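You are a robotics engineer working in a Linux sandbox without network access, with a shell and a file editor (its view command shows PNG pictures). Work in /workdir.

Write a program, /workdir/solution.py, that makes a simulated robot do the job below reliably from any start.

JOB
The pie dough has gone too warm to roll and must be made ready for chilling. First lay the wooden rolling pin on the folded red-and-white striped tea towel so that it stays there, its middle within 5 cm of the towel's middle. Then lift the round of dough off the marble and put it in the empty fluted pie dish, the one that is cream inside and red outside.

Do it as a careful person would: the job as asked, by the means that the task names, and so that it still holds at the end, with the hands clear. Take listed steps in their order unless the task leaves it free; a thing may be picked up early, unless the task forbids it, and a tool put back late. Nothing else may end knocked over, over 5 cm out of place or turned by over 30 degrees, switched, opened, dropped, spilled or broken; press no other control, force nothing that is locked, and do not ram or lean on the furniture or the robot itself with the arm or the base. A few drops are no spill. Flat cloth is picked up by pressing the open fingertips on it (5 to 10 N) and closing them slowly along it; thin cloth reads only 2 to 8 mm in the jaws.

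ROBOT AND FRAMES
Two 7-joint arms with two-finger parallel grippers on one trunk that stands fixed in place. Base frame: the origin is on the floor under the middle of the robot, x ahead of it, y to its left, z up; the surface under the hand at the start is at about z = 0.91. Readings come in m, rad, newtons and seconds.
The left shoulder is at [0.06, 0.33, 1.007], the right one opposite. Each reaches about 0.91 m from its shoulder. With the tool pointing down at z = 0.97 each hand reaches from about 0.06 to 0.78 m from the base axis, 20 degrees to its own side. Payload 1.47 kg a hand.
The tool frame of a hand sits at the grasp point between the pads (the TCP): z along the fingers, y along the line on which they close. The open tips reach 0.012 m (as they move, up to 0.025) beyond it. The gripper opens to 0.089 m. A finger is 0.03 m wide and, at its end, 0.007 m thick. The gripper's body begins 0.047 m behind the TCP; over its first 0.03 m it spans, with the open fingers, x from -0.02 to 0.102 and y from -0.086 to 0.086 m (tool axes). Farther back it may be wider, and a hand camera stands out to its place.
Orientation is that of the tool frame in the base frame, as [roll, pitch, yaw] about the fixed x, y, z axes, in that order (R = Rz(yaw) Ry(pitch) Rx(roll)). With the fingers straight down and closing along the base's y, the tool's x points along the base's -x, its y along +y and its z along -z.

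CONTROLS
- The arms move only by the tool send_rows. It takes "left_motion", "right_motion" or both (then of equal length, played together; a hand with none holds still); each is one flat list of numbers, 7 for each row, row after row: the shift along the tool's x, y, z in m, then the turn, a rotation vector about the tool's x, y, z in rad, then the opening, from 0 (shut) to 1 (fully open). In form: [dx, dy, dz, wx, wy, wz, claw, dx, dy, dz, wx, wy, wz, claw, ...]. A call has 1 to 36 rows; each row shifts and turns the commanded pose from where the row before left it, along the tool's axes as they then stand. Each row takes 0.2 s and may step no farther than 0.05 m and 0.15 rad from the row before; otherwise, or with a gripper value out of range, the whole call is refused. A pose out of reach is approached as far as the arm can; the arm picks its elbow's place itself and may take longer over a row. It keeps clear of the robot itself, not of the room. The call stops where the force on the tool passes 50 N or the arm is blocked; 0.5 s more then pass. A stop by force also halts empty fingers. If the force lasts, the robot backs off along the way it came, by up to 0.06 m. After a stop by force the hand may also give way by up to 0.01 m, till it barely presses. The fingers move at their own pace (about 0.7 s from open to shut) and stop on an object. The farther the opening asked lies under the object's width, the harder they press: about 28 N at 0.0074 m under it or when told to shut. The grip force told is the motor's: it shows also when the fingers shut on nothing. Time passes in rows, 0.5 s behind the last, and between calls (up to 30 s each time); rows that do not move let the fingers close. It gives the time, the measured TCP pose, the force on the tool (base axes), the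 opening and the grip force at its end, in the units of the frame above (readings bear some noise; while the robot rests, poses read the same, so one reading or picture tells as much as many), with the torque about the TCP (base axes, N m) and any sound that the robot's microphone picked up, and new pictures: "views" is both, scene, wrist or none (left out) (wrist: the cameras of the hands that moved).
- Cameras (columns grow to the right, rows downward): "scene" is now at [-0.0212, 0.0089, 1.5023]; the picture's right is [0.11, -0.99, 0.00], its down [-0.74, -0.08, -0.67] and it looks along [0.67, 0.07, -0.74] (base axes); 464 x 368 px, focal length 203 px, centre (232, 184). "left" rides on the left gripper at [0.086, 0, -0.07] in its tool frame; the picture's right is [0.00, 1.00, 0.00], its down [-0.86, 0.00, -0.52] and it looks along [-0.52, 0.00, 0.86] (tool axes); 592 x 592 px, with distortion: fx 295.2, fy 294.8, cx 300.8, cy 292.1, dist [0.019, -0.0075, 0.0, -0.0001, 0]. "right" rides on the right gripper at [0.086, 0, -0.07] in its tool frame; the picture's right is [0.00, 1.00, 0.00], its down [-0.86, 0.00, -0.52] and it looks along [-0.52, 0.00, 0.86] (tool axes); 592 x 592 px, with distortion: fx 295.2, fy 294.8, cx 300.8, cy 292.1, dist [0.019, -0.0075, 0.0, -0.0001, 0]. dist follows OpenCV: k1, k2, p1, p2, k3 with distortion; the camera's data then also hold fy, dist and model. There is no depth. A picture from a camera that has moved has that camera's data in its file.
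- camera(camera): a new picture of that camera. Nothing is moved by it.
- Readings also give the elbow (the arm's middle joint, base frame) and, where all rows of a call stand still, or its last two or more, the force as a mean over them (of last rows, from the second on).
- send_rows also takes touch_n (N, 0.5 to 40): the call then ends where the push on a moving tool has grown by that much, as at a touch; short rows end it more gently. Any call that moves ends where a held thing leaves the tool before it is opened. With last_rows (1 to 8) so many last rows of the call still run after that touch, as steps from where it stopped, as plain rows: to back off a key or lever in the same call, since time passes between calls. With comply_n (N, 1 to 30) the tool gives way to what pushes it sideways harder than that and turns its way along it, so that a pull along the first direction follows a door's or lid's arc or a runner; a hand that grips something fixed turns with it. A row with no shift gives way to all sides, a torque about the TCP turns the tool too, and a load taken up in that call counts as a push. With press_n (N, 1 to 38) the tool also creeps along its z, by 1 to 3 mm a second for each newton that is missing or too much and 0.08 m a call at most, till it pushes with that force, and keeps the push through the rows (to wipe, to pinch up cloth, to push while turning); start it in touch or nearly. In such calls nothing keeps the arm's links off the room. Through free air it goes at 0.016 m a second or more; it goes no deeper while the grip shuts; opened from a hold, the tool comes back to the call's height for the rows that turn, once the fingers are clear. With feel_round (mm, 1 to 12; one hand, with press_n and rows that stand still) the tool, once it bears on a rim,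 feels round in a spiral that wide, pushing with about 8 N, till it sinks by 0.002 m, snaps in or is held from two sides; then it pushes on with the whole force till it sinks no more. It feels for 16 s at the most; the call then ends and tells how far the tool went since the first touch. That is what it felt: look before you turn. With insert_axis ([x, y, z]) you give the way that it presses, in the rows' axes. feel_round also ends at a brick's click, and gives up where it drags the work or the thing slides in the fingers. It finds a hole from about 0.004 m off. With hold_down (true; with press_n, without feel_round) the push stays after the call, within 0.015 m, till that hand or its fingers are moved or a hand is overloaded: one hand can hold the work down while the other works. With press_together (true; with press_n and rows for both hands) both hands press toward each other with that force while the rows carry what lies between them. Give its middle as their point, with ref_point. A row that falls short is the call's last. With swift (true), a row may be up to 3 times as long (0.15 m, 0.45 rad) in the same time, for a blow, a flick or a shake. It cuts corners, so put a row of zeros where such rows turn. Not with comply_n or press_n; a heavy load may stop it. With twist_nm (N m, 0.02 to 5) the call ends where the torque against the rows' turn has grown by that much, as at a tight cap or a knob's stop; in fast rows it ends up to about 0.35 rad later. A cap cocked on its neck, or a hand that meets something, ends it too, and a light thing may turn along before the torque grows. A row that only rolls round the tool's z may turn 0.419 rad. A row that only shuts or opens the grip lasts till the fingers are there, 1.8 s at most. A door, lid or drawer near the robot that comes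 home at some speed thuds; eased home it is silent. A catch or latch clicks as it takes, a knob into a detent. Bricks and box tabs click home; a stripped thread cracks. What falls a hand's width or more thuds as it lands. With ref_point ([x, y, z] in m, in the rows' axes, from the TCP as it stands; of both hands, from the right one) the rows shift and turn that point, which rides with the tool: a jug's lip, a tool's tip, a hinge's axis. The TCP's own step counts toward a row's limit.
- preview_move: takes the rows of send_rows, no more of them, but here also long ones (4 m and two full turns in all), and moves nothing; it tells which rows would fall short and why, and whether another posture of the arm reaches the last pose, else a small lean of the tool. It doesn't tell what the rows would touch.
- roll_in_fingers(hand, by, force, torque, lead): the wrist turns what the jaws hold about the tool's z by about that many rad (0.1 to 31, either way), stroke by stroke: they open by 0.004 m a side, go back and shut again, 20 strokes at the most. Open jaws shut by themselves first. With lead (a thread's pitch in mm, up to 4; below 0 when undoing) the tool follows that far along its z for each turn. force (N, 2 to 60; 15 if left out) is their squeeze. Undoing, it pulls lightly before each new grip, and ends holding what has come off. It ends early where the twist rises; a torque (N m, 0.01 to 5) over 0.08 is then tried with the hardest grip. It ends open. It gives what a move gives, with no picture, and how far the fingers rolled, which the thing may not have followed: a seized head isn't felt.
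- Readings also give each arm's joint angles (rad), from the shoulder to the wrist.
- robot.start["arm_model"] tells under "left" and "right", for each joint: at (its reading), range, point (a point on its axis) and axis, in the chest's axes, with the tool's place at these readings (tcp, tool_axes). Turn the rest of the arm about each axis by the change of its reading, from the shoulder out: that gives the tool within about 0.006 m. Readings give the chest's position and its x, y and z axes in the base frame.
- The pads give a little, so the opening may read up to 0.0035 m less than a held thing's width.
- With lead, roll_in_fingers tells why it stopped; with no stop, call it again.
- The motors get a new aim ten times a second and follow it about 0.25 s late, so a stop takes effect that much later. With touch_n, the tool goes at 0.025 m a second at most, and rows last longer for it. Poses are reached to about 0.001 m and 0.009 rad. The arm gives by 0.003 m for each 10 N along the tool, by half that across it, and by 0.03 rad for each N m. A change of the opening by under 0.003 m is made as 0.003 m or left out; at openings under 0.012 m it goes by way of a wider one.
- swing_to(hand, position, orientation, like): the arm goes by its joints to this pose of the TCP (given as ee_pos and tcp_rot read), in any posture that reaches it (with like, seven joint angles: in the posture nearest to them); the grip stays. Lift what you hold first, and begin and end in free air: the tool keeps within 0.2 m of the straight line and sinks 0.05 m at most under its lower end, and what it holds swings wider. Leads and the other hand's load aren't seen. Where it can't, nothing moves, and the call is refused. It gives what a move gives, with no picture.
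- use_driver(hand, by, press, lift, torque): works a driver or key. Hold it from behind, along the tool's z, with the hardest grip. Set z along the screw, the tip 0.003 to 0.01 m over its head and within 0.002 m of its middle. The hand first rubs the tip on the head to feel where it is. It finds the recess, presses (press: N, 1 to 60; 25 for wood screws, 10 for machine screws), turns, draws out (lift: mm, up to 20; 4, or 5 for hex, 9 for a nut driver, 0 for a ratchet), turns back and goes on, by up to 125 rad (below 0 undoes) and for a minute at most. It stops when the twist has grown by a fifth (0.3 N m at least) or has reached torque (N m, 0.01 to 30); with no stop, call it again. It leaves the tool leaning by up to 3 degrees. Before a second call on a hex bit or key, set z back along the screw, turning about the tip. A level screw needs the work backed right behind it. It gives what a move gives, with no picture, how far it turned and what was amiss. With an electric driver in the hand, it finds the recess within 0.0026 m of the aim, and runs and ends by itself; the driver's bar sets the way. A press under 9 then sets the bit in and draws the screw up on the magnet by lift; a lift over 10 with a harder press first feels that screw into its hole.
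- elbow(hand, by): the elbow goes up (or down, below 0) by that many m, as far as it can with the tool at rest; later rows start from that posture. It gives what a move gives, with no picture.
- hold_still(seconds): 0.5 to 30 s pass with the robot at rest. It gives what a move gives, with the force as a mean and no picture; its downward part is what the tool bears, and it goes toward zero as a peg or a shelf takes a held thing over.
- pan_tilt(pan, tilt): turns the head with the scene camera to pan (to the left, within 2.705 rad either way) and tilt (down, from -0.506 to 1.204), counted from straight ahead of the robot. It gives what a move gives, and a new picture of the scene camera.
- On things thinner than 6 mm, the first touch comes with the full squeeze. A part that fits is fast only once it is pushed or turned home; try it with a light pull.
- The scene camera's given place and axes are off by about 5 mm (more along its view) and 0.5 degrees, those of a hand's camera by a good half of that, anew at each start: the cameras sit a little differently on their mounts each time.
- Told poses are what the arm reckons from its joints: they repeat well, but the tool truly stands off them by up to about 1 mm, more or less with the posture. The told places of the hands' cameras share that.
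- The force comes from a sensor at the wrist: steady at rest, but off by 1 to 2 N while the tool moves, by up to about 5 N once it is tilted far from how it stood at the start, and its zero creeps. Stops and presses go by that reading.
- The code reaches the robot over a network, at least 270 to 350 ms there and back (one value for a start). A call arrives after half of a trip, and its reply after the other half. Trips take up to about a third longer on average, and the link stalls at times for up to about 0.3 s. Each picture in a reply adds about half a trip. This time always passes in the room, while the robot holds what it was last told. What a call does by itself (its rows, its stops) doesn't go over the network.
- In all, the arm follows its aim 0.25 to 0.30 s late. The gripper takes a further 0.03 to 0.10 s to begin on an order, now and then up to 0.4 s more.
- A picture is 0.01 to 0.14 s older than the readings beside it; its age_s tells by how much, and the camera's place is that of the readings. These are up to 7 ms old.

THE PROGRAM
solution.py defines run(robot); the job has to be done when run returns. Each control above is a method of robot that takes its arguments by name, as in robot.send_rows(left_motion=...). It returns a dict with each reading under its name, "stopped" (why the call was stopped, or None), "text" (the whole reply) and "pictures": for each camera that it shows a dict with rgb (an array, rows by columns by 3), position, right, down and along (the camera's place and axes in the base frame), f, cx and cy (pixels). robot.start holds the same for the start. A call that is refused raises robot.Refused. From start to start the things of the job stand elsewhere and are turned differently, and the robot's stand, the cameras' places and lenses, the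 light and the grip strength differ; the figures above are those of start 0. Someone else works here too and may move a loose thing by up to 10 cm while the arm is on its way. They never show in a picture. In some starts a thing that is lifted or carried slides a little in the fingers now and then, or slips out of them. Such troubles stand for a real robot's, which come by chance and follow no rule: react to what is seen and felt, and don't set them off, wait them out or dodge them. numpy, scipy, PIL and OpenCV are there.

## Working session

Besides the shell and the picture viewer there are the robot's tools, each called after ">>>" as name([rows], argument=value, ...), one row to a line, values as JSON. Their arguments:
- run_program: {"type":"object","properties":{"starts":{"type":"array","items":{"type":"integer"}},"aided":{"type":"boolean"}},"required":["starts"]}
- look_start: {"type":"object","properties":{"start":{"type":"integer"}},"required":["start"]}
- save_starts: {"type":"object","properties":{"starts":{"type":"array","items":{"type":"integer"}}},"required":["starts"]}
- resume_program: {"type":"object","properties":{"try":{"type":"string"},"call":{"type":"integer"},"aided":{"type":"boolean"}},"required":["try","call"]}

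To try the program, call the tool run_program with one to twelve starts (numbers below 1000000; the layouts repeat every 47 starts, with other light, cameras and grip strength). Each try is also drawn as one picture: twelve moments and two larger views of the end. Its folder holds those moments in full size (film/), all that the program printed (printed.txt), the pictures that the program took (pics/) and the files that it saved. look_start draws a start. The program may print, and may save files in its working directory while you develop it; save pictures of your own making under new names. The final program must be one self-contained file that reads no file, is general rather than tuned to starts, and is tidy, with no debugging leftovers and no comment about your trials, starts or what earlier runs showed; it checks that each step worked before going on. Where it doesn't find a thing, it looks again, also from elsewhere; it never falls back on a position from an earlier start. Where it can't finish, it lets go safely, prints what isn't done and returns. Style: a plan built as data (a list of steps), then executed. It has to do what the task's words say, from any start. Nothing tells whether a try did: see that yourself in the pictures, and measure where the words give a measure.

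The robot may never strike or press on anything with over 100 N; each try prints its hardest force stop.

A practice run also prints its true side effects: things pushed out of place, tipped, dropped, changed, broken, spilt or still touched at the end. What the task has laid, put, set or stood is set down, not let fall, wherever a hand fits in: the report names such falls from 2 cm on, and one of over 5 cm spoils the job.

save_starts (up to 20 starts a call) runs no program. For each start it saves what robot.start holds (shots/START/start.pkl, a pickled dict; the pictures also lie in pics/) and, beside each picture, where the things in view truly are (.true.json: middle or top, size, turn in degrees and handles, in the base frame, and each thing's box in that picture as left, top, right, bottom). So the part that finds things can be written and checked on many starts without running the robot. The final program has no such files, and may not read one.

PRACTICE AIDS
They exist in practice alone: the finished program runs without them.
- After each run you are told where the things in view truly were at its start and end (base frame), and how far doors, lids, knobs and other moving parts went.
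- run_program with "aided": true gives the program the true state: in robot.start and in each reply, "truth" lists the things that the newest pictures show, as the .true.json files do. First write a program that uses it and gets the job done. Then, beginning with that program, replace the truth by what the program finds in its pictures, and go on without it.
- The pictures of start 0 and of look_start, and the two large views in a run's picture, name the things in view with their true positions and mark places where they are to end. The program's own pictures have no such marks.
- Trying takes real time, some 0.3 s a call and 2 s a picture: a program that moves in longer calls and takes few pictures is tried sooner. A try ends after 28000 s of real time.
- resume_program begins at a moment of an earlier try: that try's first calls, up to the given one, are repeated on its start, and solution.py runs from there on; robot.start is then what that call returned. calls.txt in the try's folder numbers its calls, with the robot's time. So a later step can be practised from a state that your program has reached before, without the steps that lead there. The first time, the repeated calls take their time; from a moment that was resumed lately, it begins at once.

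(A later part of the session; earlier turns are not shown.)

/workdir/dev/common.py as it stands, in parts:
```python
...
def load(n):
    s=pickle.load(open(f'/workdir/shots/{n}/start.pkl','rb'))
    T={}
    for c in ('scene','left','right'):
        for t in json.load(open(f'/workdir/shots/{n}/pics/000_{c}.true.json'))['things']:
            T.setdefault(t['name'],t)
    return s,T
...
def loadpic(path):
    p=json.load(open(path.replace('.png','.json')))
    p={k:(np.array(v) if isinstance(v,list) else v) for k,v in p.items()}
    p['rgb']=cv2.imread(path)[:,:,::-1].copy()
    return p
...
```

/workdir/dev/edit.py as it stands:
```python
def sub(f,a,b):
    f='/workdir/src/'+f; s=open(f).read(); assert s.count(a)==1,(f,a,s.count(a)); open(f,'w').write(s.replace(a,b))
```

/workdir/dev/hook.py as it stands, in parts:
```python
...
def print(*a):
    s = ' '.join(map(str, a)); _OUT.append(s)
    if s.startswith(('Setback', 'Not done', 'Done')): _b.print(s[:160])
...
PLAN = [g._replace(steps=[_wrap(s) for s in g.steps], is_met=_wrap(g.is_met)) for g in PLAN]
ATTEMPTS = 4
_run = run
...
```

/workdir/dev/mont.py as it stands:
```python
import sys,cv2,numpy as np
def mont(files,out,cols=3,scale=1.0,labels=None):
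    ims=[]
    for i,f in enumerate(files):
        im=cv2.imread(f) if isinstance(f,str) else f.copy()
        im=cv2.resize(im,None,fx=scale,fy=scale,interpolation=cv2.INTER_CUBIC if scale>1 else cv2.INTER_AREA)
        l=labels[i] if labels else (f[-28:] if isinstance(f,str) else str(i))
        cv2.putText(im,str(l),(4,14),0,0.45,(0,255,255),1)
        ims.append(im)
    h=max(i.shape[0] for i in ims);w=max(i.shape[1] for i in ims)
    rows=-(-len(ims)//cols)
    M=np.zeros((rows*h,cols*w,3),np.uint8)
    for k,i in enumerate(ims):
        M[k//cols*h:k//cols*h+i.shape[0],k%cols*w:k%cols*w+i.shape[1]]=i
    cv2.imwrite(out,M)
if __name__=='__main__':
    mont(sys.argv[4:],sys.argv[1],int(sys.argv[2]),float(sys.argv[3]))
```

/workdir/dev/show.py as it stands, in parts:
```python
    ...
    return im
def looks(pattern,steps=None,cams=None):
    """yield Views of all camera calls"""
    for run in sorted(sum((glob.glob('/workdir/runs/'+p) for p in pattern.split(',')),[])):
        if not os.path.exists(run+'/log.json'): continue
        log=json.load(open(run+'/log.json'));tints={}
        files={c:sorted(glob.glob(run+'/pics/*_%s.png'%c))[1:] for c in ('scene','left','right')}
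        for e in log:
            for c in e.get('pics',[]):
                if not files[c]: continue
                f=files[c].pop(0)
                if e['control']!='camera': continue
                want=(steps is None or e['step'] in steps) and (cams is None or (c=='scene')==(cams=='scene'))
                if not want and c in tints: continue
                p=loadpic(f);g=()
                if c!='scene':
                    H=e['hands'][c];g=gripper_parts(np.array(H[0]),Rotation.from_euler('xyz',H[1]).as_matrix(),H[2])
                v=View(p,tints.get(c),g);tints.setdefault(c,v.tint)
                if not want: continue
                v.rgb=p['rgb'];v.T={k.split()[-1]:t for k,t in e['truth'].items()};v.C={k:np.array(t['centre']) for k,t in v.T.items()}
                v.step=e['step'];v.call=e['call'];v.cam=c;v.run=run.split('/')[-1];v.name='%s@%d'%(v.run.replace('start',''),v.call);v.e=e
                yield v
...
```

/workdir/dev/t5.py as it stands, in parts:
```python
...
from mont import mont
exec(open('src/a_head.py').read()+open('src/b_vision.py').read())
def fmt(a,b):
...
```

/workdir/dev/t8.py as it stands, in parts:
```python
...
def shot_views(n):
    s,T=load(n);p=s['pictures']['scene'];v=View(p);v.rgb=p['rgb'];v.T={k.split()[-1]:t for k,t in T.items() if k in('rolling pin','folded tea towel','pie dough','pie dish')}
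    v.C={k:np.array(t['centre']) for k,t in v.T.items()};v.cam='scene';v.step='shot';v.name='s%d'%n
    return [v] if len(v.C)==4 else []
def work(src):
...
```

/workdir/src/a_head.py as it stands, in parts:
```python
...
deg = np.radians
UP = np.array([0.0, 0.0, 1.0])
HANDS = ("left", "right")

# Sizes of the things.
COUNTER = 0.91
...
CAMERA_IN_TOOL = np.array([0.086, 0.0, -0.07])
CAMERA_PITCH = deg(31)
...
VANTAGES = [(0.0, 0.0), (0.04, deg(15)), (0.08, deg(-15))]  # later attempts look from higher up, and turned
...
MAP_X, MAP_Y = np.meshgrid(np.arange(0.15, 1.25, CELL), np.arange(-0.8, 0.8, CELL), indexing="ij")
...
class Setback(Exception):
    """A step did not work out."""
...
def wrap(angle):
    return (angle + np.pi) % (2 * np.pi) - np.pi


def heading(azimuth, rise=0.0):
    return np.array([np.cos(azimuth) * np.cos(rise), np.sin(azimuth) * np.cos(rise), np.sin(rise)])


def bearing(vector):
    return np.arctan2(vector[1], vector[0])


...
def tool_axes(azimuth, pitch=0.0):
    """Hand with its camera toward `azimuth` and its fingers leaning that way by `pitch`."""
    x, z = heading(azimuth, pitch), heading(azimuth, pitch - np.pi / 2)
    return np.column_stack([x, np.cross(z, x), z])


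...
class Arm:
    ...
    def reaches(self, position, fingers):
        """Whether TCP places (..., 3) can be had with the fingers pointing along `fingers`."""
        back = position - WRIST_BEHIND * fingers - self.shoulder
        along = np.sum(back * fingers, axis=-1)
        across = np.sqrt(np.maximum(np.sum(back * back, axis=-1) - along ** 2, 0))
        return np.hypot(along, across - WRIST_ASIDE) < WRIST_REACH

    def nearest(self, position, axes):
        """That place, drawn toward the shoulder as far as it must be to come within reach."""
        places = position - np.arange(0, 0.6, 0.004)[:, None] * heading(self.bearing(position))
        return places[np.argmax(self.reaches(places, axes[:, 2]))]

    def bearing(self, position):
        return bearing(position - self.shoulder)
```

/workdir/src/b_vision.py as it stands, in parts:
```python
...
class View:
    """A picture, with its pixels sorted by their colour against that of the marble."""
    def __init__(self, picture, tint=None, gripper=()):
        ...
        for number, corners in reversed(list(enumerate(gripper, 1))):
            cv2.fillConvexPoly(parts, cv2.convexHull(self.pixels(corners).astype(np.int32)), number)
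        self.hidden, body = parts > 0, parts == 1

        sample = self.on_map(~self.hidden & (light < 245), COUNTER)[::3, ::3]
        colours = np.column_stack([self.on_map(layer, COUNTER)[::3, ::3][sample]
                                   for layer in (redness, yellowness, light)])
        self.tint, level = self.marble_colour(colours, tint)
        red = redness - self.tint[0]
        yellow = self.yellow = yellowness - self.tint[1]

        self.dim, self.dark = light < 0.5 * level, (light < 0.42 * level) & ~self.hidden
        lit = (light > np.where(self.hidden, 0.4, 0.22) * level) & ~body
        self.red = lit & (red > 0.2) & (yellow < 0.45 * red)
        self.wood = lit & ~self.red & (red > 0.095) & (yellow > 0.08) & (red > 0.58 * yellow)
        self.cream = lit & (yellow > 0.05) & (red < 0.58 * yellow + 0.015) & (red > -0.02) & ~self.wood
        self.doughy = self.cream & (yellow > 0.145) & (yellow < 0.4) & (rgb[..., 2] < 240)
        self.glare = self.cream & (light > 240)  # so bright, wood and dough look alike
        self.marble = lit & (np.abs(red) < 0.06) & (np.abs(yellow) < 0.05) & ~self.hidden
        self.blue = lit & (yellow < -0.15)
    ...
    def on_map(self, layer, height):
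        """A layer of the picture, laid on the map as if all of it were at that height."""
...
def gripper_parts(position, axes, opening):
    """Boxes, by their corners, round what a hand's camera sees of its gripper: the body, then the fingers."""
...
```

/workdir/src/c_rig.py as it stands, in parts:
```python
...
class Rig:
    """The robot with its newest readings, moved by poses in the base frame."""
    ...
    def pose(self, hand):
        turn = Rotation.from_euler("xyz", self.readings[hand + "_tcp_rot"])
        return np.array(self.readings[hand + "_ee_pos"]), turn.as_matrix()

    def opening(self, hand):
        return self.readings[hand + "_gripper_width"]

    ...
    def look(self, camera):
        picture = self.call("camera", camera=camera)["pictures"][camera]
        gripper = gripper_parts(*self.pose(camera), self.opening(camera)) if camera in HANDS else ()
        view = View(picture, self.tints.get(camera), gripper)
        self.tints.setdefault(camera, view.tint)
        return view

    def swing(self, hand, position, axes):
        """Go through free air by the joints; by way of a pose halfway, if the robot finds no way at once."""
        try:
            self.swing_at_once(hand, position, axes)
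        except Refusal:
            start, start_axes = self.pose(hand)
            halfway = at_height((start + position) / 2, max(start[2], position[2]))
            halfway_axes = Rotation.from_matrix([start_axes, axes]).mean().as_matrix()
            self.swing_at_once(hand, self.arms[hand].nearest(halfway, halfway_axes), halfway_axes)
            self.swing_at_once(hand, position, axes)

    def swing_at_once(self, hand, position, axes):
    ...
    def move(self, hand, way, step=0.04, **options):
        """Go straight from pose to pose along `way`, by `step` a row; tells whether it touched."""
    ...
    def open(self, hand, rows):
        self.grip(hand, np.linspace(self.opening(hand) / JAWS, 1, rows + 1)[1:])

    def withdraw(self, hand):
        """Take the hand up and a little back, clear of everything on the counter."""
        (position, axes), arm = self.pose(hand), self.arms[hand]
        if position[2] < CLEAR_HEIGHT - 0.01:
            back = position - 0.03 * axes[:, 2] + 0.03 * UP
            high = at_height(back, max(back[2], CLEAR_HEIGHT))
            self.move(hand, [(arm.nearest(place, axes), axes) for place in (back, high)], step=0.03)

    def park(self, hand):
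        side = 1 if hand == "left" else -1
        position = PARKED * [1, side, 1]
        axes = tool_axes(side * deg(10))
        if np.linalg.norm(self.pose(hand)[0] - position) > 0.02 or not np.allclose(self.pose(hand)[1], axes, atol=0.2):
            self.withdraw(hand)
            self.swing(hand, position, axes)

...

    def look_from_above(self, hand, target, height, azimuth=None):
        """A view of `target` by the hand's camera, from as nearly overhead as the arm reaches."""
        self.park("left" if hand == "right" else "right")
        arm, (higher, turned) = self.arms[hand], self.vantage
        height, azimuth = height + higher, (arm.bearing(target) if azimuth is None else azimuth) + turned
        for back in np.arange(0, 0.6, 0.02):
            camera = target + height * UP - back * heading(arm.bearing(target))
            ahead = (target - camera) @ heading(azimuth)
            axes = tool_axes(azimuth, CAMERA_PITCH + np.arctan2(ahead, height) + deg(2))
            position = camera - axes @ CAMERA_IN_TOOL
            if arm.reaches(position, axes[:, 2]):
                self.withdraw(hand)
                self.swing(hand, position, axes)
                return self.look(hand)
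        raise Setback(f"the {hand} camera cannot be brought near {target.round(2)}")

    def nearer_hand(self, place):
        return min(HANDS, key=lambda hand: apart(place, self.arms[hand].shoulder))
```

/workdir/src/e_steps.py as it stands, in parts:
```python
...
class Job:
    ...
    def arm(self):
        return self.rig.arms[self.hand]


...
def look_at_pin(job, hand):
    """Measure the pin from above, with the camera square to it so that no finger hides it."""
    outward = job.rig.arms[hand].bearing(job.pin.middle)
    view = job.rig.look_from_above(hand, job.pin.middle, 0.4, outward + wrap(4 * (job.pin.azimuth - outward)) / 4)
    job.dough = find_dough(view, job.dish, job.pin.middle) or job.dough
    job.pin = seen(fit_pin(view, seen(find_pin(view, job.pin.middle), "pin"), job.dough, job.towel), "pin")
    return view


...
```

View /workdir/dev/m1.png

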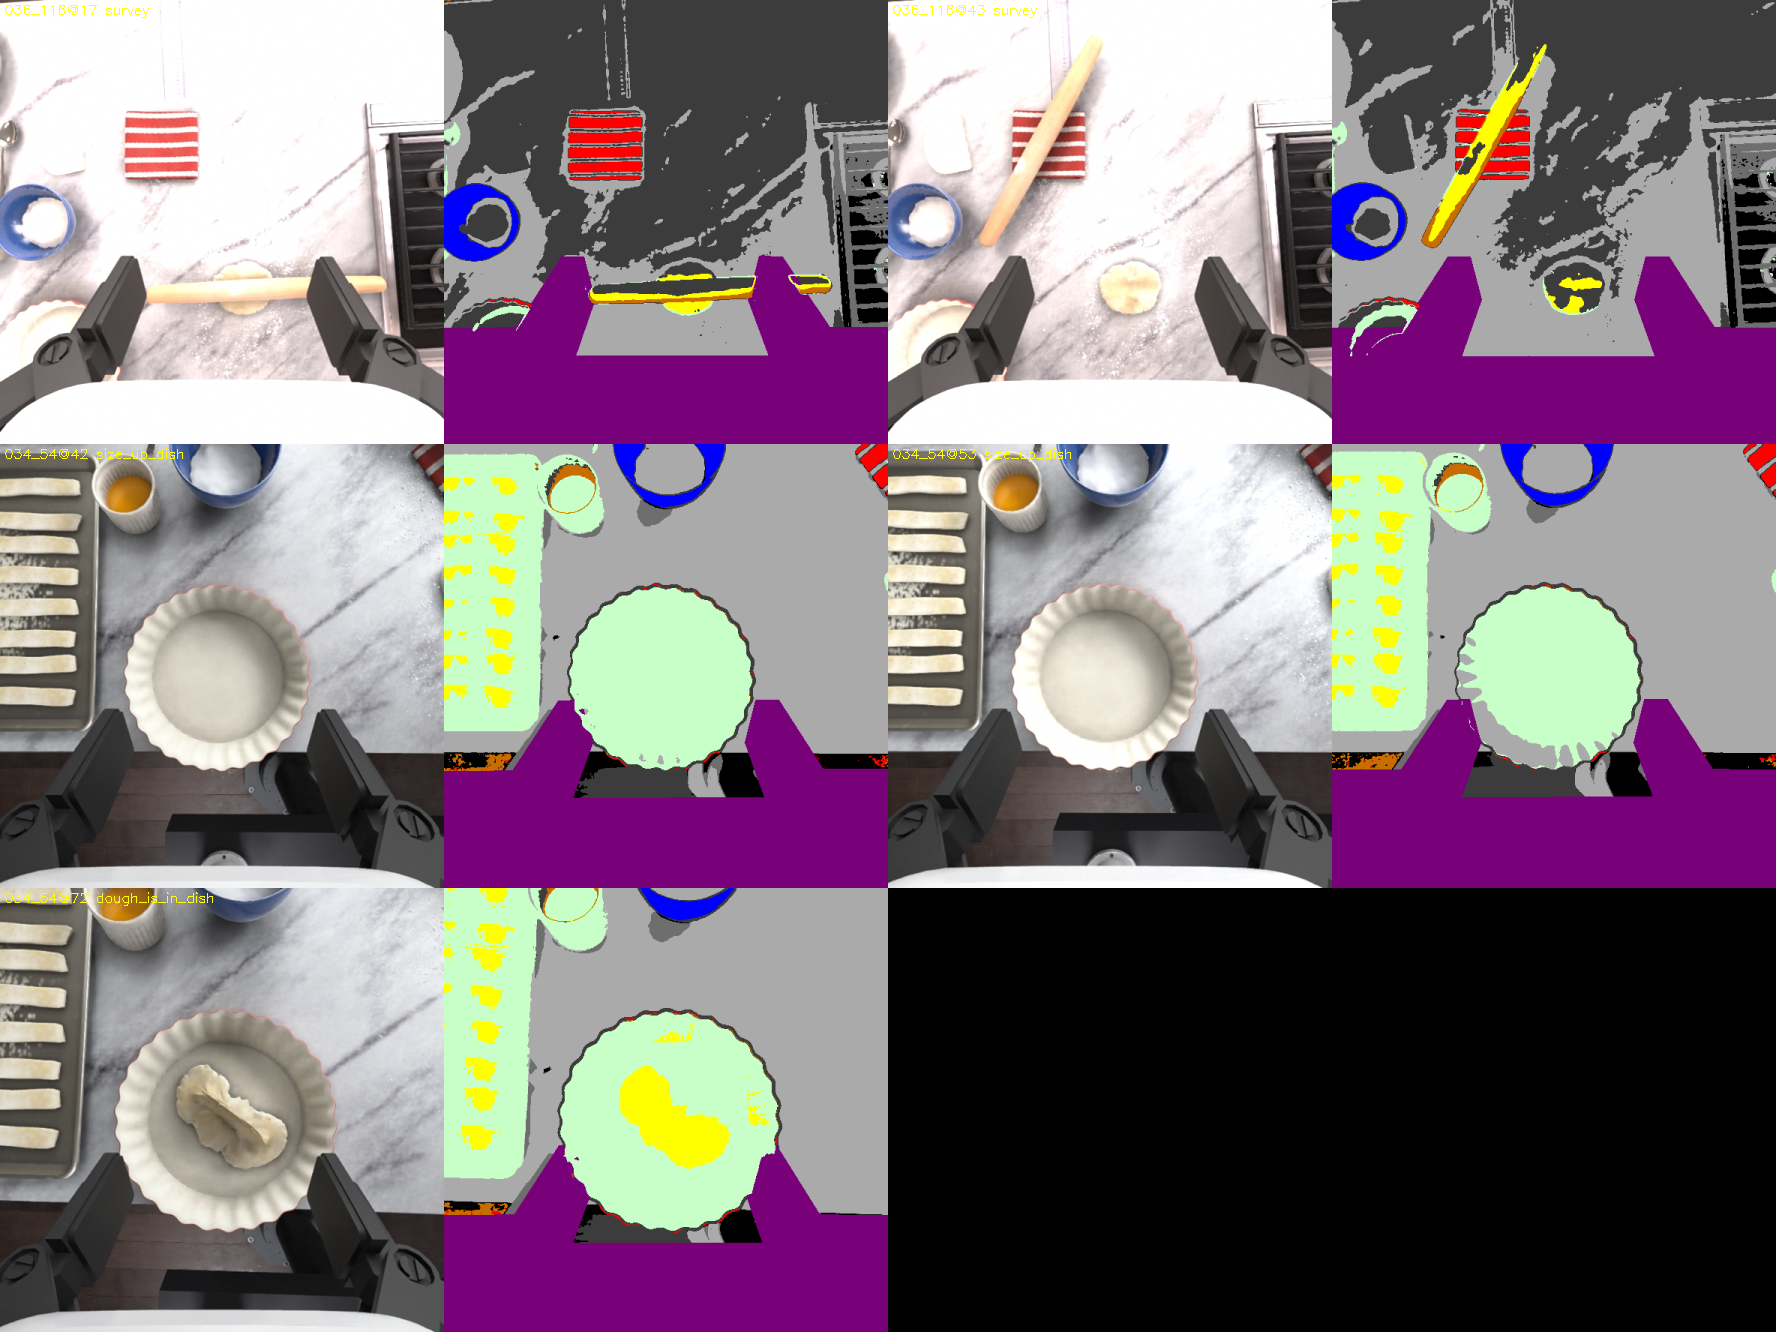

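```bash
cd /workdir/dev && python3 - <<'E'
import re
s=open('show.py').read()
if 'GAIN' not in s:
    s=s.replace("                p=loadpic(f);g=()\n","                p=regain(loadpic(f),run+c);g=()\n")
    s=s.replace("def looks(",'''_G={}
def regain(p,key):
    """GAIN=level: scale each camera so that its first picture's marble would have that level; CAST adds a colour cast"""
    if 'GAIN' in os.environ:
        if key not in _G:
            v=View(p);m=v.on_map(v.marble&~v.dim,COUNTER)&(MAP_X>.55)&(MAP_X<.9)&(abs(MAP_Y)<.35)
            _G[key]=float(os.environ['GAIN'])/np.median(v.on_map(p['rgb'].max(axis=2),COUNTER)[m]) if m.sum()>100 else float(os.environ['GAIN'])/160
        p=dict(p,rgb=np.clip(p['rgb']*_G[key]*np.array(eval(os.environ.get('CAST','1,1,1'))),0,255).astype(np.uint8))
    return p
def looks(''')
    open('show.py','w').write(s)
    s=open('t8.py').read().replace("p=s['pictures']['scene'];","p=regain(s['pictures']['scene'],n);");open('t8.py','w').write(s)
E
GAIN=270 python3 t8.py '023*,030*,031*' | cut -c1-330 > /tmp/g_before.txt
python3 - <<'E'
from edit import sub
sub('b_vision.py','''        red = redness - self.tint[0]
        yellow = self.yellow = yellowness - self.tint[1]
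''','''        full_red, full_green, full_blue = np.moveaxis(rgb > 255, 2, 0)  # such a channel tells only its least value
        red = np.clip(redness - self.tint[0], -9.0 * ~full_red, 9.0 * ~full_green)
        yellow = self.yellow = np.clip(yellowness - self.tint[1], -9.0 * ~full_green, 9.0 * ~full_blue)
''')
E
GAIN=270 python3 t8.py '023*,030*,031*' | cut -c1-330 > /tmp/g_after.txt; cat /tmp/g_before.txt; echo; cat /tmp/g_after.txt; python3 t8.py '023*,030*,031*,shots' > /tmp/after3.txt; diff /tmp/after2.txt /tmp/after3.txt
```

```text
carry_dough dish       n 15 mean [2. 0.] max [ 9. 11.] score 0.26..0.52 030_5@39[ 13 -22](0.27) 031_29@39[  5 -25](0.36) 031_70@39-(0.25)
carry_pin towel        n 21 mean [-6. -2.] max [10. 13.] score 0.22..0.26 023_10@18-(0.18) 023_12@18-(0.09) 023_13@18-(-0.00) 030_3@18-(-0.01) 030_5@18-(0.18) 030_6@18-(0.01) 031_28@18-(0.19) 031_53@18-(0.01) 031_68@18-(0.16)
dough_is_in_dish dish  n 15 mean [ 3. -0.] max [11.  4.] score 0.43..0.59 023_10@45-(0.33) 023_14@43[13 -4](0.43) 023_17@47-(0.27) 031_68@45-(0.33)
dough_is_in_dish dough n 15 mean [-4.  1.] max [12.  4.] score 0.50..0.86 023_10@45-(0.20) 023_17@47-(0.16) 031_68@45-(0.19)
pin_is_laid az,rise    n 24 mean [0. 0.] max [0.9 0. ] score 0.00..0.00 
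pin_is_laid pin        n 35 mean [1. 2.] max [9. 7.] score 0.43..0.64 023_13@23[14 36](0.58) 023_13@48[13 35](0.67) 023_14@23-(0.24) 023_14@48-(0.16) 030_3@23-(0.32) 030_3@48-(0.31) 030_5@23-(0.62) 030_5@50-(0.55) 030_6@23[18 29](0.65) 030_7@23-(0.40) 030_7@48-(0.33) 031_53@23-(0.34) 031_53@48-(0.35) 031_64@25[  9 -11](0.74) 031
pin_is_laid towel      n 35 mean [-2.  0.] max [7. 6.] score 0.37..0.60 030_3@23-(0.15) 030_3@48-(0.21) 031_53@23-(0.34) 031_64@30-(0.29)
reach_for_dough dough  n 18 mean [-4.  0.] max [8. 5.] score 0.70..0.93 023_11@32-(0.14) 023_12@32-(-0.39) 023_13@32-(0.09) 023_14@32-(-0.00) 030_3@33[ 7 12](0.79) 030_5@34-(0.13) 030_6@33[-9  6](0.66) 031_53@32-(0.00) 031_70@33-(0.11)
reach_for_pin az,rise  n  8 mean [0. 3.] max [1.5 3.9] score 0.00..0.00 
reach_for_pin pin      n 21 mean [-1.  2.] max [4. 8.] score 0.00..0.00 023_11@12-(0.00) 023_12@12-(0.00) 023_13@12[-2 59](0.00) 023_14@12-(0.00) 030_3@12-(0.00) 030_5@12-(0.00) 030_7@12-(0.00) 031_29@12-(0.00) 031_53@12-(0.00) 031_59@12-(0.00) 031_59@34-(0.00) 031_59@56-(0.00) 031_59@78-(0.00) 031_70@12-(0.00)
scene0 dish            n 40 mean [4. 4.] max [12. 12.] score 0.49..0.76 023_10@4-(0.22) 023_10@6-(0.21) 023_11@4-(0.20) 023_11@6-(0.18) 023_14@4-(0.24) 023_14@6-(0.22) 030_5@4-(0.43) 030_5@6-(0.43) 030_6@4-(0.44) 030_6@6-(0.39) 031_28@4-(0.26) 031_28@6-(0.27) 031_29@4-(0.29) 031_29@6-(0.29) 031_64@4-(0.42) 031_64@6-(0.44) 031_70
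scene0 dough           n 40 mean [-20.   5.] max [52. 44.] score 0.45..0.67 
scene0 pin             n 40 mean [2. 6.] max [20. 18.] score 0.65..0.92 
scene0 towel           n 40 mean [-14.   3.] max [31. 14.] score 0.30..0.81 023_10@4-(0.14) 023_10@6-(0.16) 023_13@4-(0.03) 023_13@6-(0.00) 030_3@4-(0.24) 030_3@6-(0.22) 031_53@4-(0.10) 031_53@6-(0.12) 031_64@4-(0.11) 031_64@6-(0.13) 031_68@4-(0.07) 031_68@6-(0.08) 031_70@4-(0.00) 031_70@6-(0.04)
scene1 dish            n 18 mean [3. 4.] max [11. 13.] score 0.45..0.72 023_10@26-(0.22) 023_11@26-(0.18) 023_14@26-(0.24) 030_5@26-(0.43) 030_6@26-(0.43) 030_6@42-(0.43) 031_28@26-(0.26) 031_29@26-(0.28) 031_70@26-(0.05) 031_74@26-(0.40)
scene1 dough           n 18 mean [-4. -1.] max [22. 17.] score 0.39..0.71 023_11@26[351  72](0.39) 031_70@26-(0.29)
scene1 pin             n 18 mean [11.  1.] max [28. 10.] score 0.53..0.71 
scene1 towel           n 18 mean [-15.   3.] max [25. 15.] score 0.25..0.35 023_13@26-(0.04) 023_17@28-(0.11) 030_3@26-(0.19) 031_53@26-(0.18) 031_64@28-(0.04) 031_68@26-(0.10) 031_70@26-(0.07)
scene2 dish            n 15 mean [7. 3.] max [18. 13.] score 0.45..0.52 023_10@48-(0.28) 023_11@46-(0.28) 023_13@46[ 568 -801](0.69) 031_28@46-(0.43) 031_70@48-(0.12)
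scene2 dough           n 15 mean [ 8. 10.] max [24. 18.] score 0.68..1.00 023_10@48-(0.26) 023_11@46[ 472 -333](0.38) 023_13@46-(0.22) 031_28@46-(0.23)
scene2 pin             n 15 mean [12.  1.] max [27. 10.] score 0.62..0.67 
scene2 towel           n 15 mean [-14.   4.] max [26. 14.] score 0.28..0.35 023_13@46-(0.04) 023_17@50-(0.10) 030_3@46-(0.17) 031_53@46-(0.18) 031_68@48-(0.11) 031_70@48-(0.06)
size_up_dish           n 19 mean [-0.  0.] max [9. 4.] score 0.78..0.94 023_10@28-(0.19) 023_11@28-(0.37) 023_12@28-(0.33) 023_14@28-(0.08) 023_17@30-(-0.22) 030_5@28-(0.45) 030_6@28-(0.16) 030_6@63-(0.40) 030_6@82-(0.15) 031_28@28-(0.00) 031_29@28-(0.26) 031_53@28-(0.41) 031_68@28-(-0.15) 031_70@28-(-0.17) 031_74@28-(0.03)
size_up_dough dough    n 18 mean [-4.  1.] max [6. 3.] score 0.84..0.95 023_10@31[-8  3](0.87) 023_11@30[-11   5](0.67) 023_12@30[53 18](0.31) 023_13@30-(-0.42) 023_14@30-(0.14) 030_3@30-(0.10) 030_5@31-(-0.04) 030_6@30[-8  4](0.85) 031_28@30[-7 -4](0.59) 031_53@30[-11  -1](0.48) 031_68@31[  9 -33](0.61) 031_70@31-(-0.00)
size_up_pin az,rise    n 13 mean [0. 4.] max [1.9 4. ] score 0.00..0.00 
size_up_pin dough      n 21 mean [-5. -2.] max [7. 7.] score 0.39..0.42 023_10@10[-38   3](0.39) 023_11@10[  1 -42](0.49) 023_12@10[-19  -3](0.35) 023_13@10-(0.03) 023_14@10[-41   5](0.45) 023_17@11[-37   5](0.43) 030_3@10[-36   3](0.44) 030_6@10-(0.02) 030_7@10[-40   1](0.40) 031_28@10[ 1 35](0.61) 031_29@10[-40   1](0.41) 031_
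size_up_pin pin        n 21 mean [-0. -0.] max [3. 9.] score 0.64..0.73 023_10@10-(0.66) 023_14@10-(0.81) 023_17@11-(0.64) 030_3@10-(0.39) 030_6@10[ 1 13](0.72) 030_7@10-(0.46) 031_29@10-(0.73) 031_53@10-(0.47) 031_59@32-(0.69)
size_up_towel          n 21 mean [0. 1.] max [5. 6.] score 0.29..0.86 023_13@8-(0.13) 030_6@8-(0.18) 031_53@8-(0.22) 031_64@8-(0.18) 031_68@8-(0.10)

carry_dough dish       n 15 mean [1. 1.] max [ 7. 11.] score 0.26..0.52 023_11@37[ 15 -19](0.31) 030_5@39[ 16 -24](0.25) 031_29@39[  5 -25](0.36) 031_70@39[ -2 -19](0.33)
carry_pin towel        n 21 mean [-6. -2.] max [10. 13.] score 0.22..0.26 023_10@18-(0.18) 023_12@18[-22  -4](0.28) 023_13@18-(0.17) 030_3@18-(0.16) 030_5@18-(0.18) 031_53@18-(0.17)
dough_is_in_dish dish  n 15 mean [ 5. -1.] max [11.  4.] score 0.41..0.55 023_11@43-(0.31) 023_17@47-(0.38)
dough_is_in_dish dough n 15 mean [-2. -1.] max [ 8. 12.] score 0.79..0.92 023_11@43-(0.17) 023_17@47-(0.15)
pin_is_laid az,rise    n 30 mean [0. 0.] max [1.1 0. ] score 0.00..0.00 
pin_is_laid pin        n 35 mean [0. 2.] max [6. 9.] score 0.41..0.67 023_14@23[-6 14](0.36) 023_14@48[-27  40](0.34) 030_5@23-(0.62) 030_5@50-(0.55) 030_7@23-(0.52) 030_7@48-(0.45) 031_53@23-(0.63)
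pin_is_laid towel      n 35 mean [-3.  0.] max [7. 6.] score 0.41..0.65 
reach_for_dough dough  n 18 mean [-3.  1.] max [8. 6.] score 0.42..0.93 023_11@32-(0.01) 030_5@34-(0.07) 030_6@33[-9  6](0.66)
reach_for_pin az,rise  n 10 mean [0. 4.] max [1.6 4. ] score 0.00..0.00 
reach_for_pin pin      n 21 mean [-2.  3.] max [4. 8.] score 0.00..0.00 023_11@12-(0.00) 023_12@12-(0.00) 023_14@12-(0.00) 030_3@12-(0.00) 030_5@12-(0.00) 030_7@12-(0.00) 031_53@12[-6 16](0.00) 031_59@12-(0.00) 031_59@34-(0.00) 031_59@56-(0.00) 031_59@78-(0.00) 031_70@12-(0.00)
scene0 dish            n 40 mean [4. 1.] max [ 7. 11.] score 0.47..0.76 023_10@4-(0.13) 023_10@6-(0.19) 023_11@4-(0.28) 023_11@6-(0.26) 023_12@4-(0.40) 023_12@6-(0.40) 023_14@4-(0.38) 023_14@6-(0.36) 023_17@4-(0.27) 023_17@6-(0.28) 031_28@4-(0.29) 031_28@6-(0.30) 031_29@4-(0.37) 031_29@6-(0.38) 031_64@4-(0.38) 031_64@6-(0.39) 03
scene0 dough           n 40 mean [-28.   9.] max [52. 44.] score 0.43..0.68 031_68@4[-53  15](0.68) 031_70@6[  21 -184](0.42)
scene0 pin             n 40 mean [2. 7.] max [16. 15.] score 0.80..0.93 
scene0 towel           n 40 mean [-15.   5.] max [40. 14.] score 0.58..0.81 
scene1 dish            n 18 mean [ 2. -2.] max [ 7. 13.] score 0.57..0.74 023_10@26-(0.21) 023_11@26-(0.27) 023_12@26-(0.40) 023_14@26-(0.37) 023_17@28-(0.23) 030_7@26-(0.44) 031_28@26-(0.29) 031_29@26-(0.37) 031_64@28-(0.38) 031_68@26-(0.32) 031_70@26-(0.06) 031_74@26-(0.40)
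scene1 dough           n 18 mean [-5.  1.] max [23. 10.] score 0.63..0.88 023_11@26[361  72](0.43)
scene1 pin             n 18 mean [13.  1.] max [31. 10.] score 0.64..0.90 
scene1 towel           n 18 mean [-16.   5.] max [37. 14.] score 0.28..0.36 
scene2 dish            n 15 mean [6. 3.] max [18. 13.] score 0.46..0.53 023_10@48-(0.42) 023_11@46-(0.34) 031_70@48-(0.23)
scene2 dough           n 15 mean [9. 9.] max [24. 18.] score 0.93..1.00 023_10@48-(0.06) 023_11@46[ 482 -333](0.41) 031_70@48-(0.11)
scene2 pin             n 15 mean [14.  2.] max [31. 11.] score 0.65..0.90 
scene2 towel           n 15 mean [-14.   5.] max [37. 13.] score 0.27..0.37 
size_up_dish           n 19 mean [ 4. -2.] max [9. 4.] score 0.48..0.70 023_10@28-(-0.09) 023_11@28-(-0.13) 023_12@28-(0.24) 023_14@28-(0.26) 023_17@30-(-0.21) 030_5@28-(0.27) 030_6@28-(0.16) 030_6@63-(0.40) 030_6@82-(0.15) 031_28@28-(0.13) 031_29@28[11 -6](0.46) 031_68@28-(-0.08) 031_70@28-(-0.05) 031_74@28-(0.03)
size_up_dough dough    n 18 mean [-4.  1.] max [7. 4.] score 0.71..0.94 023_10@31[-8  3](0.87) 023_13@30-(0.20) 023_14@30[-7  7](0.83) 030_3@30[-8  4](0.55) 030_5@31-(-0.04) 030_6@30[-8  4](0.85)
size_up_pin az,rise    n 18 mean [0. 4.] max [1.9 3.9] score 0.00..0.00 
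size_up_pin dough      n 21 mean [-6. -1.] max [8. 7.] score 0.39..0.44 023_11@10[  3 -44](0.53) 023_12@10[-40  -1](0.35) 023_13@10[  0 -36](0.58) 030_3@10[-36   3](0.40) 030_6@10[  5 -22](0.59) 030_7@10[-40   1](0.40) 031_28@10[ 2 35](0.60) 031_29@10[-9 -8](0.38) 031_59@10[-36   5](0.39) 031_59@32[-36   5](0.40) 031_59@76[ 5 45
size_up_pin pin        n 21 mean [-1.  1.] max [3. 5.] score 0.65..0.76 030_3@10-(0.70) 030_7@10-(0.63) 031_59@32-(0.69)
size_up_towel          n 21 mean [-0.  2.] max [4. 5.] score 0.83..0.87 
3c3
< dough_is_in_dish dish  n 15 mean [-1.  0.] max [5. 4.] score 0.68..0.74 
---
> dough_is_in_dish dish  n 15 mean [-1.  0.] max [5. 4.] score 0.68..0.73 
30c30
< size_up_pin dough      n 21 mean [1. 0.] max [4. 5.] score 0.42..0.62 
---
> size_up_pin dough      n 21 mean [1. 0.] max [4. 6.] score 0.42..0.62 
```

```bash
cd /workdir/dev && cat > t19.py <<'E'
import t8,pickle
from t8 import *
_looks=t8.looks
SH={}
def looks2(*a):
    for v in _looks(*a):
        SH[v.name]=float(np.mean(v.rgb.max(axis=2)[~v.hidden]>249));yield v
t8.looks=looks2
def w(src): 
    R=t8.work(src);return [(k,SH[n],bad) for k,n,d,bad,s in R if 'az' not in k]
if __name__=='__main__':
    srcs=[r.split('/')[-1] for p in '023*,030*,031*'.split(',') for r in sorted(glob.glob('/workdir/runs/'+p))]
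    pickle.dump([x for R in Pool(os.cpu_count()).map(w,srcs) for x in R],open('/tmp/sh_%s.pkl'%os.environ.get('GAIN','0'),'wb'))
E
python3 t19.py; for g in 200 220 240 270; do GAIN=$g python3 t19.py; done; python3 - <<'E'
import pickle,numpy as np,glob
R=[x for f in glob.glob('/tmp/sh_*.pkl') for x in pickle.load(open(f,'rb'))]
edges=[0,.02,.05,.1,.15,.2,.3,.4,.6,1.01]
print(' '*24,edges)
for k in sorted(set(x[0] for x in R)):
    print('%-24s'%k,' '.join('%3d/%-3d'%(sum(b for kk,s,b in R if kk==k and lo<=s<hi),sum(1 for kk,s,b in R if kk==k and lo<=s<hi)) for lo,hi in zip(edges,edges[1:])))
R=pickle.load(open('/tmp/sh_0.pkl','rb'));print(np.percentile([s for k,s,b in R if 'scene' not in k],[50,75,90,95,99,100]))
E
```

```text
                         [0, 0.02, 0.05, 0.1, 0.15, 0.2, 0.3, 0.4, 0.6, 1.01]Traceback (most recent call last):
  File "/workdir/dev/t19.py", line 1, in <module>
    import t8,pickle
  File "/workdir/dev/t8.py", line 4, in <module>
    pat=sys.argv[1];only=sys.argv[2].split(',') if len(sys.argv)>2 else None
        ~~~~~~~~^^^
IndexError: list index out of range
Traceback (most recent call last):
  File "/workdir/dev/t19.py", line 1, in <module>
    import t8,pickle
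  File "/workdir/dev/t8.py", line 4, in <module>
    pat=sys.argv[1];only=sys.argv[2].split(',') if len(sys.argv)>2 else None
        ~~~~~~~~^^^
IndexError: list index out of range
Traceback (most recent call last):
  File "/workdir/dev/t19.py", line 1, in <module>
    import t8,pickle
  File "/workdir/dev/t8.py", line 4, in <module>
    pat=sys.argv[1];only=sys.argv[2].split(',') if len(sys.argv)>2 else None
        ~~~~~~~~^^^
IndexError: list index out of range
Traceback (most recent call last):
  File "/workdir/dev/t19.py", line 1, in <module>
    import t8,pickle
  File "/workdir/dev/t8.py", line 4, in <module>
    pat=sys.argv[1];only=sys.argv[2].split(',') if len(sys.argv)>2 else None
        ~~~~~~~~^^^
IndexError: list index out of range
Traceback (most recent call last):
  File "/workdir/dev/t19.py", line 1, in <module>
    import t8,pickle
  File "/workdir/dev/t8.py", line 4, in <module>
    pat=sys.argv[1];only=sys.argv[2].split(',') if len(sys.argv)>2 else None
        ~~~~~~~~^^^
IndexError: list index out of range
Traceback (most recent call last):
  File "<stdin>", line 7, in <module>
FileNotFoundError: [Errno 2] No such file or directory: '/tmp/sh_0.pkl'
```

```bash
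cd /workdir/dev && python3 t19.py x; for g in 200 220 240 270; do GAIN=$g python3 t19.py x; done; cat > t20.py <<'E'
import pickle,numpy as np,glob
R=[x for f in glob.glob('/tmp/sh_*.pkl') for x in pickle.load(open(f,'rb'))]
edges=[0,.02,.05,.1,.15,.2,.3,.4,.6,1.01]
print(' '*24,' '.join('>%-6.2f'%e for e in edges[:-1]))
for k in sorted(set(x[0] for x in R)):
    print('%-24s'%k,' '.join('%3d/%-3d'%(sum(b for kk,s,b in R if kk==k and lo<=s<hi),sum(1 for kk,s,b in R if kk==k and lo<=s<hi)) for lo,hi in zip(edges,edges[1:])))
R=pickle.load(open('/tmp/sh_0.pkl','rb'));print(np.percentile([s for k,s,b in R if 'scene' not in k],[50,75,90,95,99,100]))
E
python3 t20.py
```

```text
                         >0.00   >0.02   >0.05   >0.10   >0.15   >0.20   >0.30   >0.40   >0.60  
carry_dough dish           0/32    0/7     0/10    0/6     0/6     0/9     3/4     1/1     0/0  
carry_pin towel            0/20    0/5     0/6     0/4     0/5     0/12    0/8     2/27    4/18 
dough_is_in_dish dish      0/29    0/8     0/10    0/5     0/5     0/5     2/10    1/3     0/0  
dough_is_in_dish dough     0/29    0/8     0/10    0/5     0/5     0/5     1/10    1/3     0/0  
pin_is_laid pin            0/41    0/12    0/14    0/9     0/16    0/13    0/23    5/31    8/16 
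pin_is_laid towel          0/41    0/12    0/14    0/9     0/16    0/13    0/23    0/31    0/16 
reach_for_dough dough      0/35    0/11    0/9     0/5     0/3     0/10    0/3     2/9     2/5  
reach_for_pin pin          1/26    2/9     2/10    0/4     1/6     2/10    3/16   20/21    3/3  
scene0 dish                0/34    0/29    0/43    0/32    2/26   14/28    6/6     2/2     0/0  
scene0 dough               2/34    0/29    2/43    1/32    0/26    1/28    1/6     1/2     0/0  
scene0 pin                 0/34    0/29    0/43    0/32    0/26    0/28    0/6     0/2     0/0  
scene0 towel               0/34    0/29    0/43    0/32    0/26    0/28    0/6     0/2     0/0  
scene1 dish                0/15    0/16    0/16    0/14    1/10    8/15    3/3     1/1     0/0  
scene1 dough               0/15    0/16    0/16    0/14    0/10    1/15    0/3     0/1     0/0  
scene1 pin                 0/15    0/16    0/16    0/14    0/10    0/15    0/3     0/1     0/0  
scene1 towel               0/15    0/16    0/16    0/14    0/10    0/15    0/3     0/1     0/0  
scene2 dish                0/13    0/13    0/13    0/11    0/11    2/10    0/3     1/1     0/0  
scene2 dough               0/13    0/13    0/13    0/11    0/11    2/10    0/3     1/1     0/0  
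scene2 pin                 0/13    0/13    0/13    0/11    0/11    0/10    0/3     0/1     0/0  
scene2 towel               0/13    0/13    0/13    0/11    0/11    0/10    0/3     0/1     0/0  
size_up_dish               0/28    0/6     0/16    0/5     0/7     3/12    2/7    13/14    0/0  
size_up_dough dough        0/35    0/9     0/10    0/6     0/7     0/5     2/7     2/9     2/2  
size_up_pin dough          0/14    0/18    0/5     1/10    1/3     6/14    4/14   14/25    2/2  
size_up_pin pin            0/14    0/18    0/5     0/10    0/3     0/14    0/14    2/25    1/2  
size_up_towel              0/19    0/8     0/4     0/6     0/4     0/10    0/8     0/19    0/27 
[0.0006119  0.01394779 0.04205757 0.06174997 0.17174504 0.25008372]
```

```bash
cd /workdir/dev && python3 - <<'E'
from edit import sub
import re
sub('b_vision.py','''        self.dim, self.dark =''','''        self.washed_out = (light > 255)[~self.hidden].mean()
        self.dim, self.dark =''')
s=open('/workdir/src/c_rig.py').read()
a=s.index('    def look_from_above(');b=s.index('    def nearer_hand(')
s=s[:a]+'''    def hover(self, hand, target, height, square_to):
        """Aim the hand's camera at `target`, from as nearly overhead as the arm reaches."""
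        self.park(OTHER_HAND[hand])
        arm, (higher, turned) = self.arms[hand], self.vantage
        outward, height = arm.bearing(target), height + higher
        azimuth = outward + turned + (0 if square_to is None else wrap(4 * (square_to - outward)) / 4)
        for back in np.arange(0, 0.6, 0.02):
            camera = target + height * UP - back * heading(outward)
            ahead = (target - camera) @ heading(azimuth)
            axes = tool_axes(azimuth, CAMERA_PITCH + np.arctan2(ahead, height) + deg(2))
            position = camera - axes @ CAMERA_IN_TOOL
            if arm.reaches(position, axes[:, 2]):
                self.withdraw(hand)
                return self.swing(hand, position, axes)
        raise Setback(f"the {hand} camera cannot be brought near {target.round(2)}")

    def look_from_above(self, hand, target, height, square_to=None):
        """Bring the hand over `target` and take a view; if it is washed out, try the other hand's camera too."""
        self.hover(hand, target, height, square_to)
        views = [self.look(hand)]
        if views[0].washed_out > 0.25:
            with suppress(Setback):
                self.hover(OTHER_HAND[hand], target, height, square_to)
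                views.append(self.look(OTHER_HAND[hand]))
            self.hover(hand, target, height, square_to)
        return min(views, key=lambda view: view.washed_out)

'''+s[b:]
open('/workdir/src/c_rig.py','w').write(s)
sub('c_rig.py','''        """Go through free air by the joints; by way of a pose halfway, if the robot finds no way at once."""''',
'''        """Go through free air by the joints; if the robot finds no such way, go half of it so and the rest straight."""''')
sub('c_rig.py','''            self.swing_at_once(hand, self.arms[hand].nearest(halfway, halfway_axes), halfway_axes)
            self.swing_at_once(hand, position, axes)
''','''            with suppress(Refusal):
                self.swing_at_once(hand, self.arms[hand].nearest(halfway, halfway_axes), halfway_axes)
            self.move(hand, [(position, axes)])
''')
sub('a_head.py','''HANDS = ("left", "right")
''','''HANDS = ("left", "right")
OTHER_HAND = {"left": "right", "right": "left"}
''')
sub('e_steps.py','''    outward = job.rig.arms[hand].bearing(job.pin.middle)
    view = job.rig.look_from_above(hand, job.pin.middle, 0.4, outward + wrap(4 * (job.pin.azimuth - outward)) / 4)
''','''    view = job.rig.look_from_above(hand, job.pin.middle, 0.4, square_to=job.pin.azimuth)
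''')
E
cat > x9.py <<'E'

# fault injection: one camera is strongly overexposed; or other vantage points from the first attempt on
_V = list(VANTAGES); _BAD = [None]; _GAIN = {}
_View = View
_look = Rig.look
def _bright(self, camera):
    call = self.call
    def call2(control, **a):
        rep = call(control, **a)
        if camera == _BAD[0]:
            p = rep["pictures"][camera]
            if camera not in _GAIN:
                g = gripper_parts(*self.pose(camera), self.opening(camera)) if camera in HANDS else ()
                v = View(p, None, g); m = v.on_map(v.marble & ~v.dim, COUNTER) & (MAP_X > .45) & (MAP_X < .9) & (abs(MAP_Y) < .45)
                _GAIN[camera] = 275 / np.median(v.on_map(np.asarray(p["rgb"]).max(axis=2), COUNTER)[m])
            rep = dict(rep, pictures={camera: dict(p, rgb=np.clip(np.asarray(p["rgb"]) * _GAIN[camera], 0, 255).astype(np.uint8))})
        return rep
    self.call = call2
    try:
        v = _look(self, camera); print("      look", camera, "washed %.2f" % v.washed_out); return v
    finally:
        del self.call
Rig.look = _bright
_run2 = run
def run(robot):
    g = np.random.default_rng(int(abs(robot.start["left_ee_pos"][0]) * 1e4) + int(robot.start["pictures"]["scene"]["rgb"].sum() % 1000))
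    _GAIN.clear(); u = g.random(); k = int(g.random() * 3)
    _BAD[0] = "left" if u < 0.45 else "right" if u < 0.75 else "scene"
    VANTAGES[:] = _V[k:] + _V[:k]
    _b.print("INJECT vantage", k, "overexposed", _BAD[0])
    _run2(robot)
E
cd .. && sed -i 's/^ATTEMPTS = 4$/ATTEMPTS = 6/' dev/hook.py && dev/build.sh dev/x9.py; awk 'length>120{print FILENAME":"FNR": "length}' src/*.py
```

```text
1167 solution.py
```

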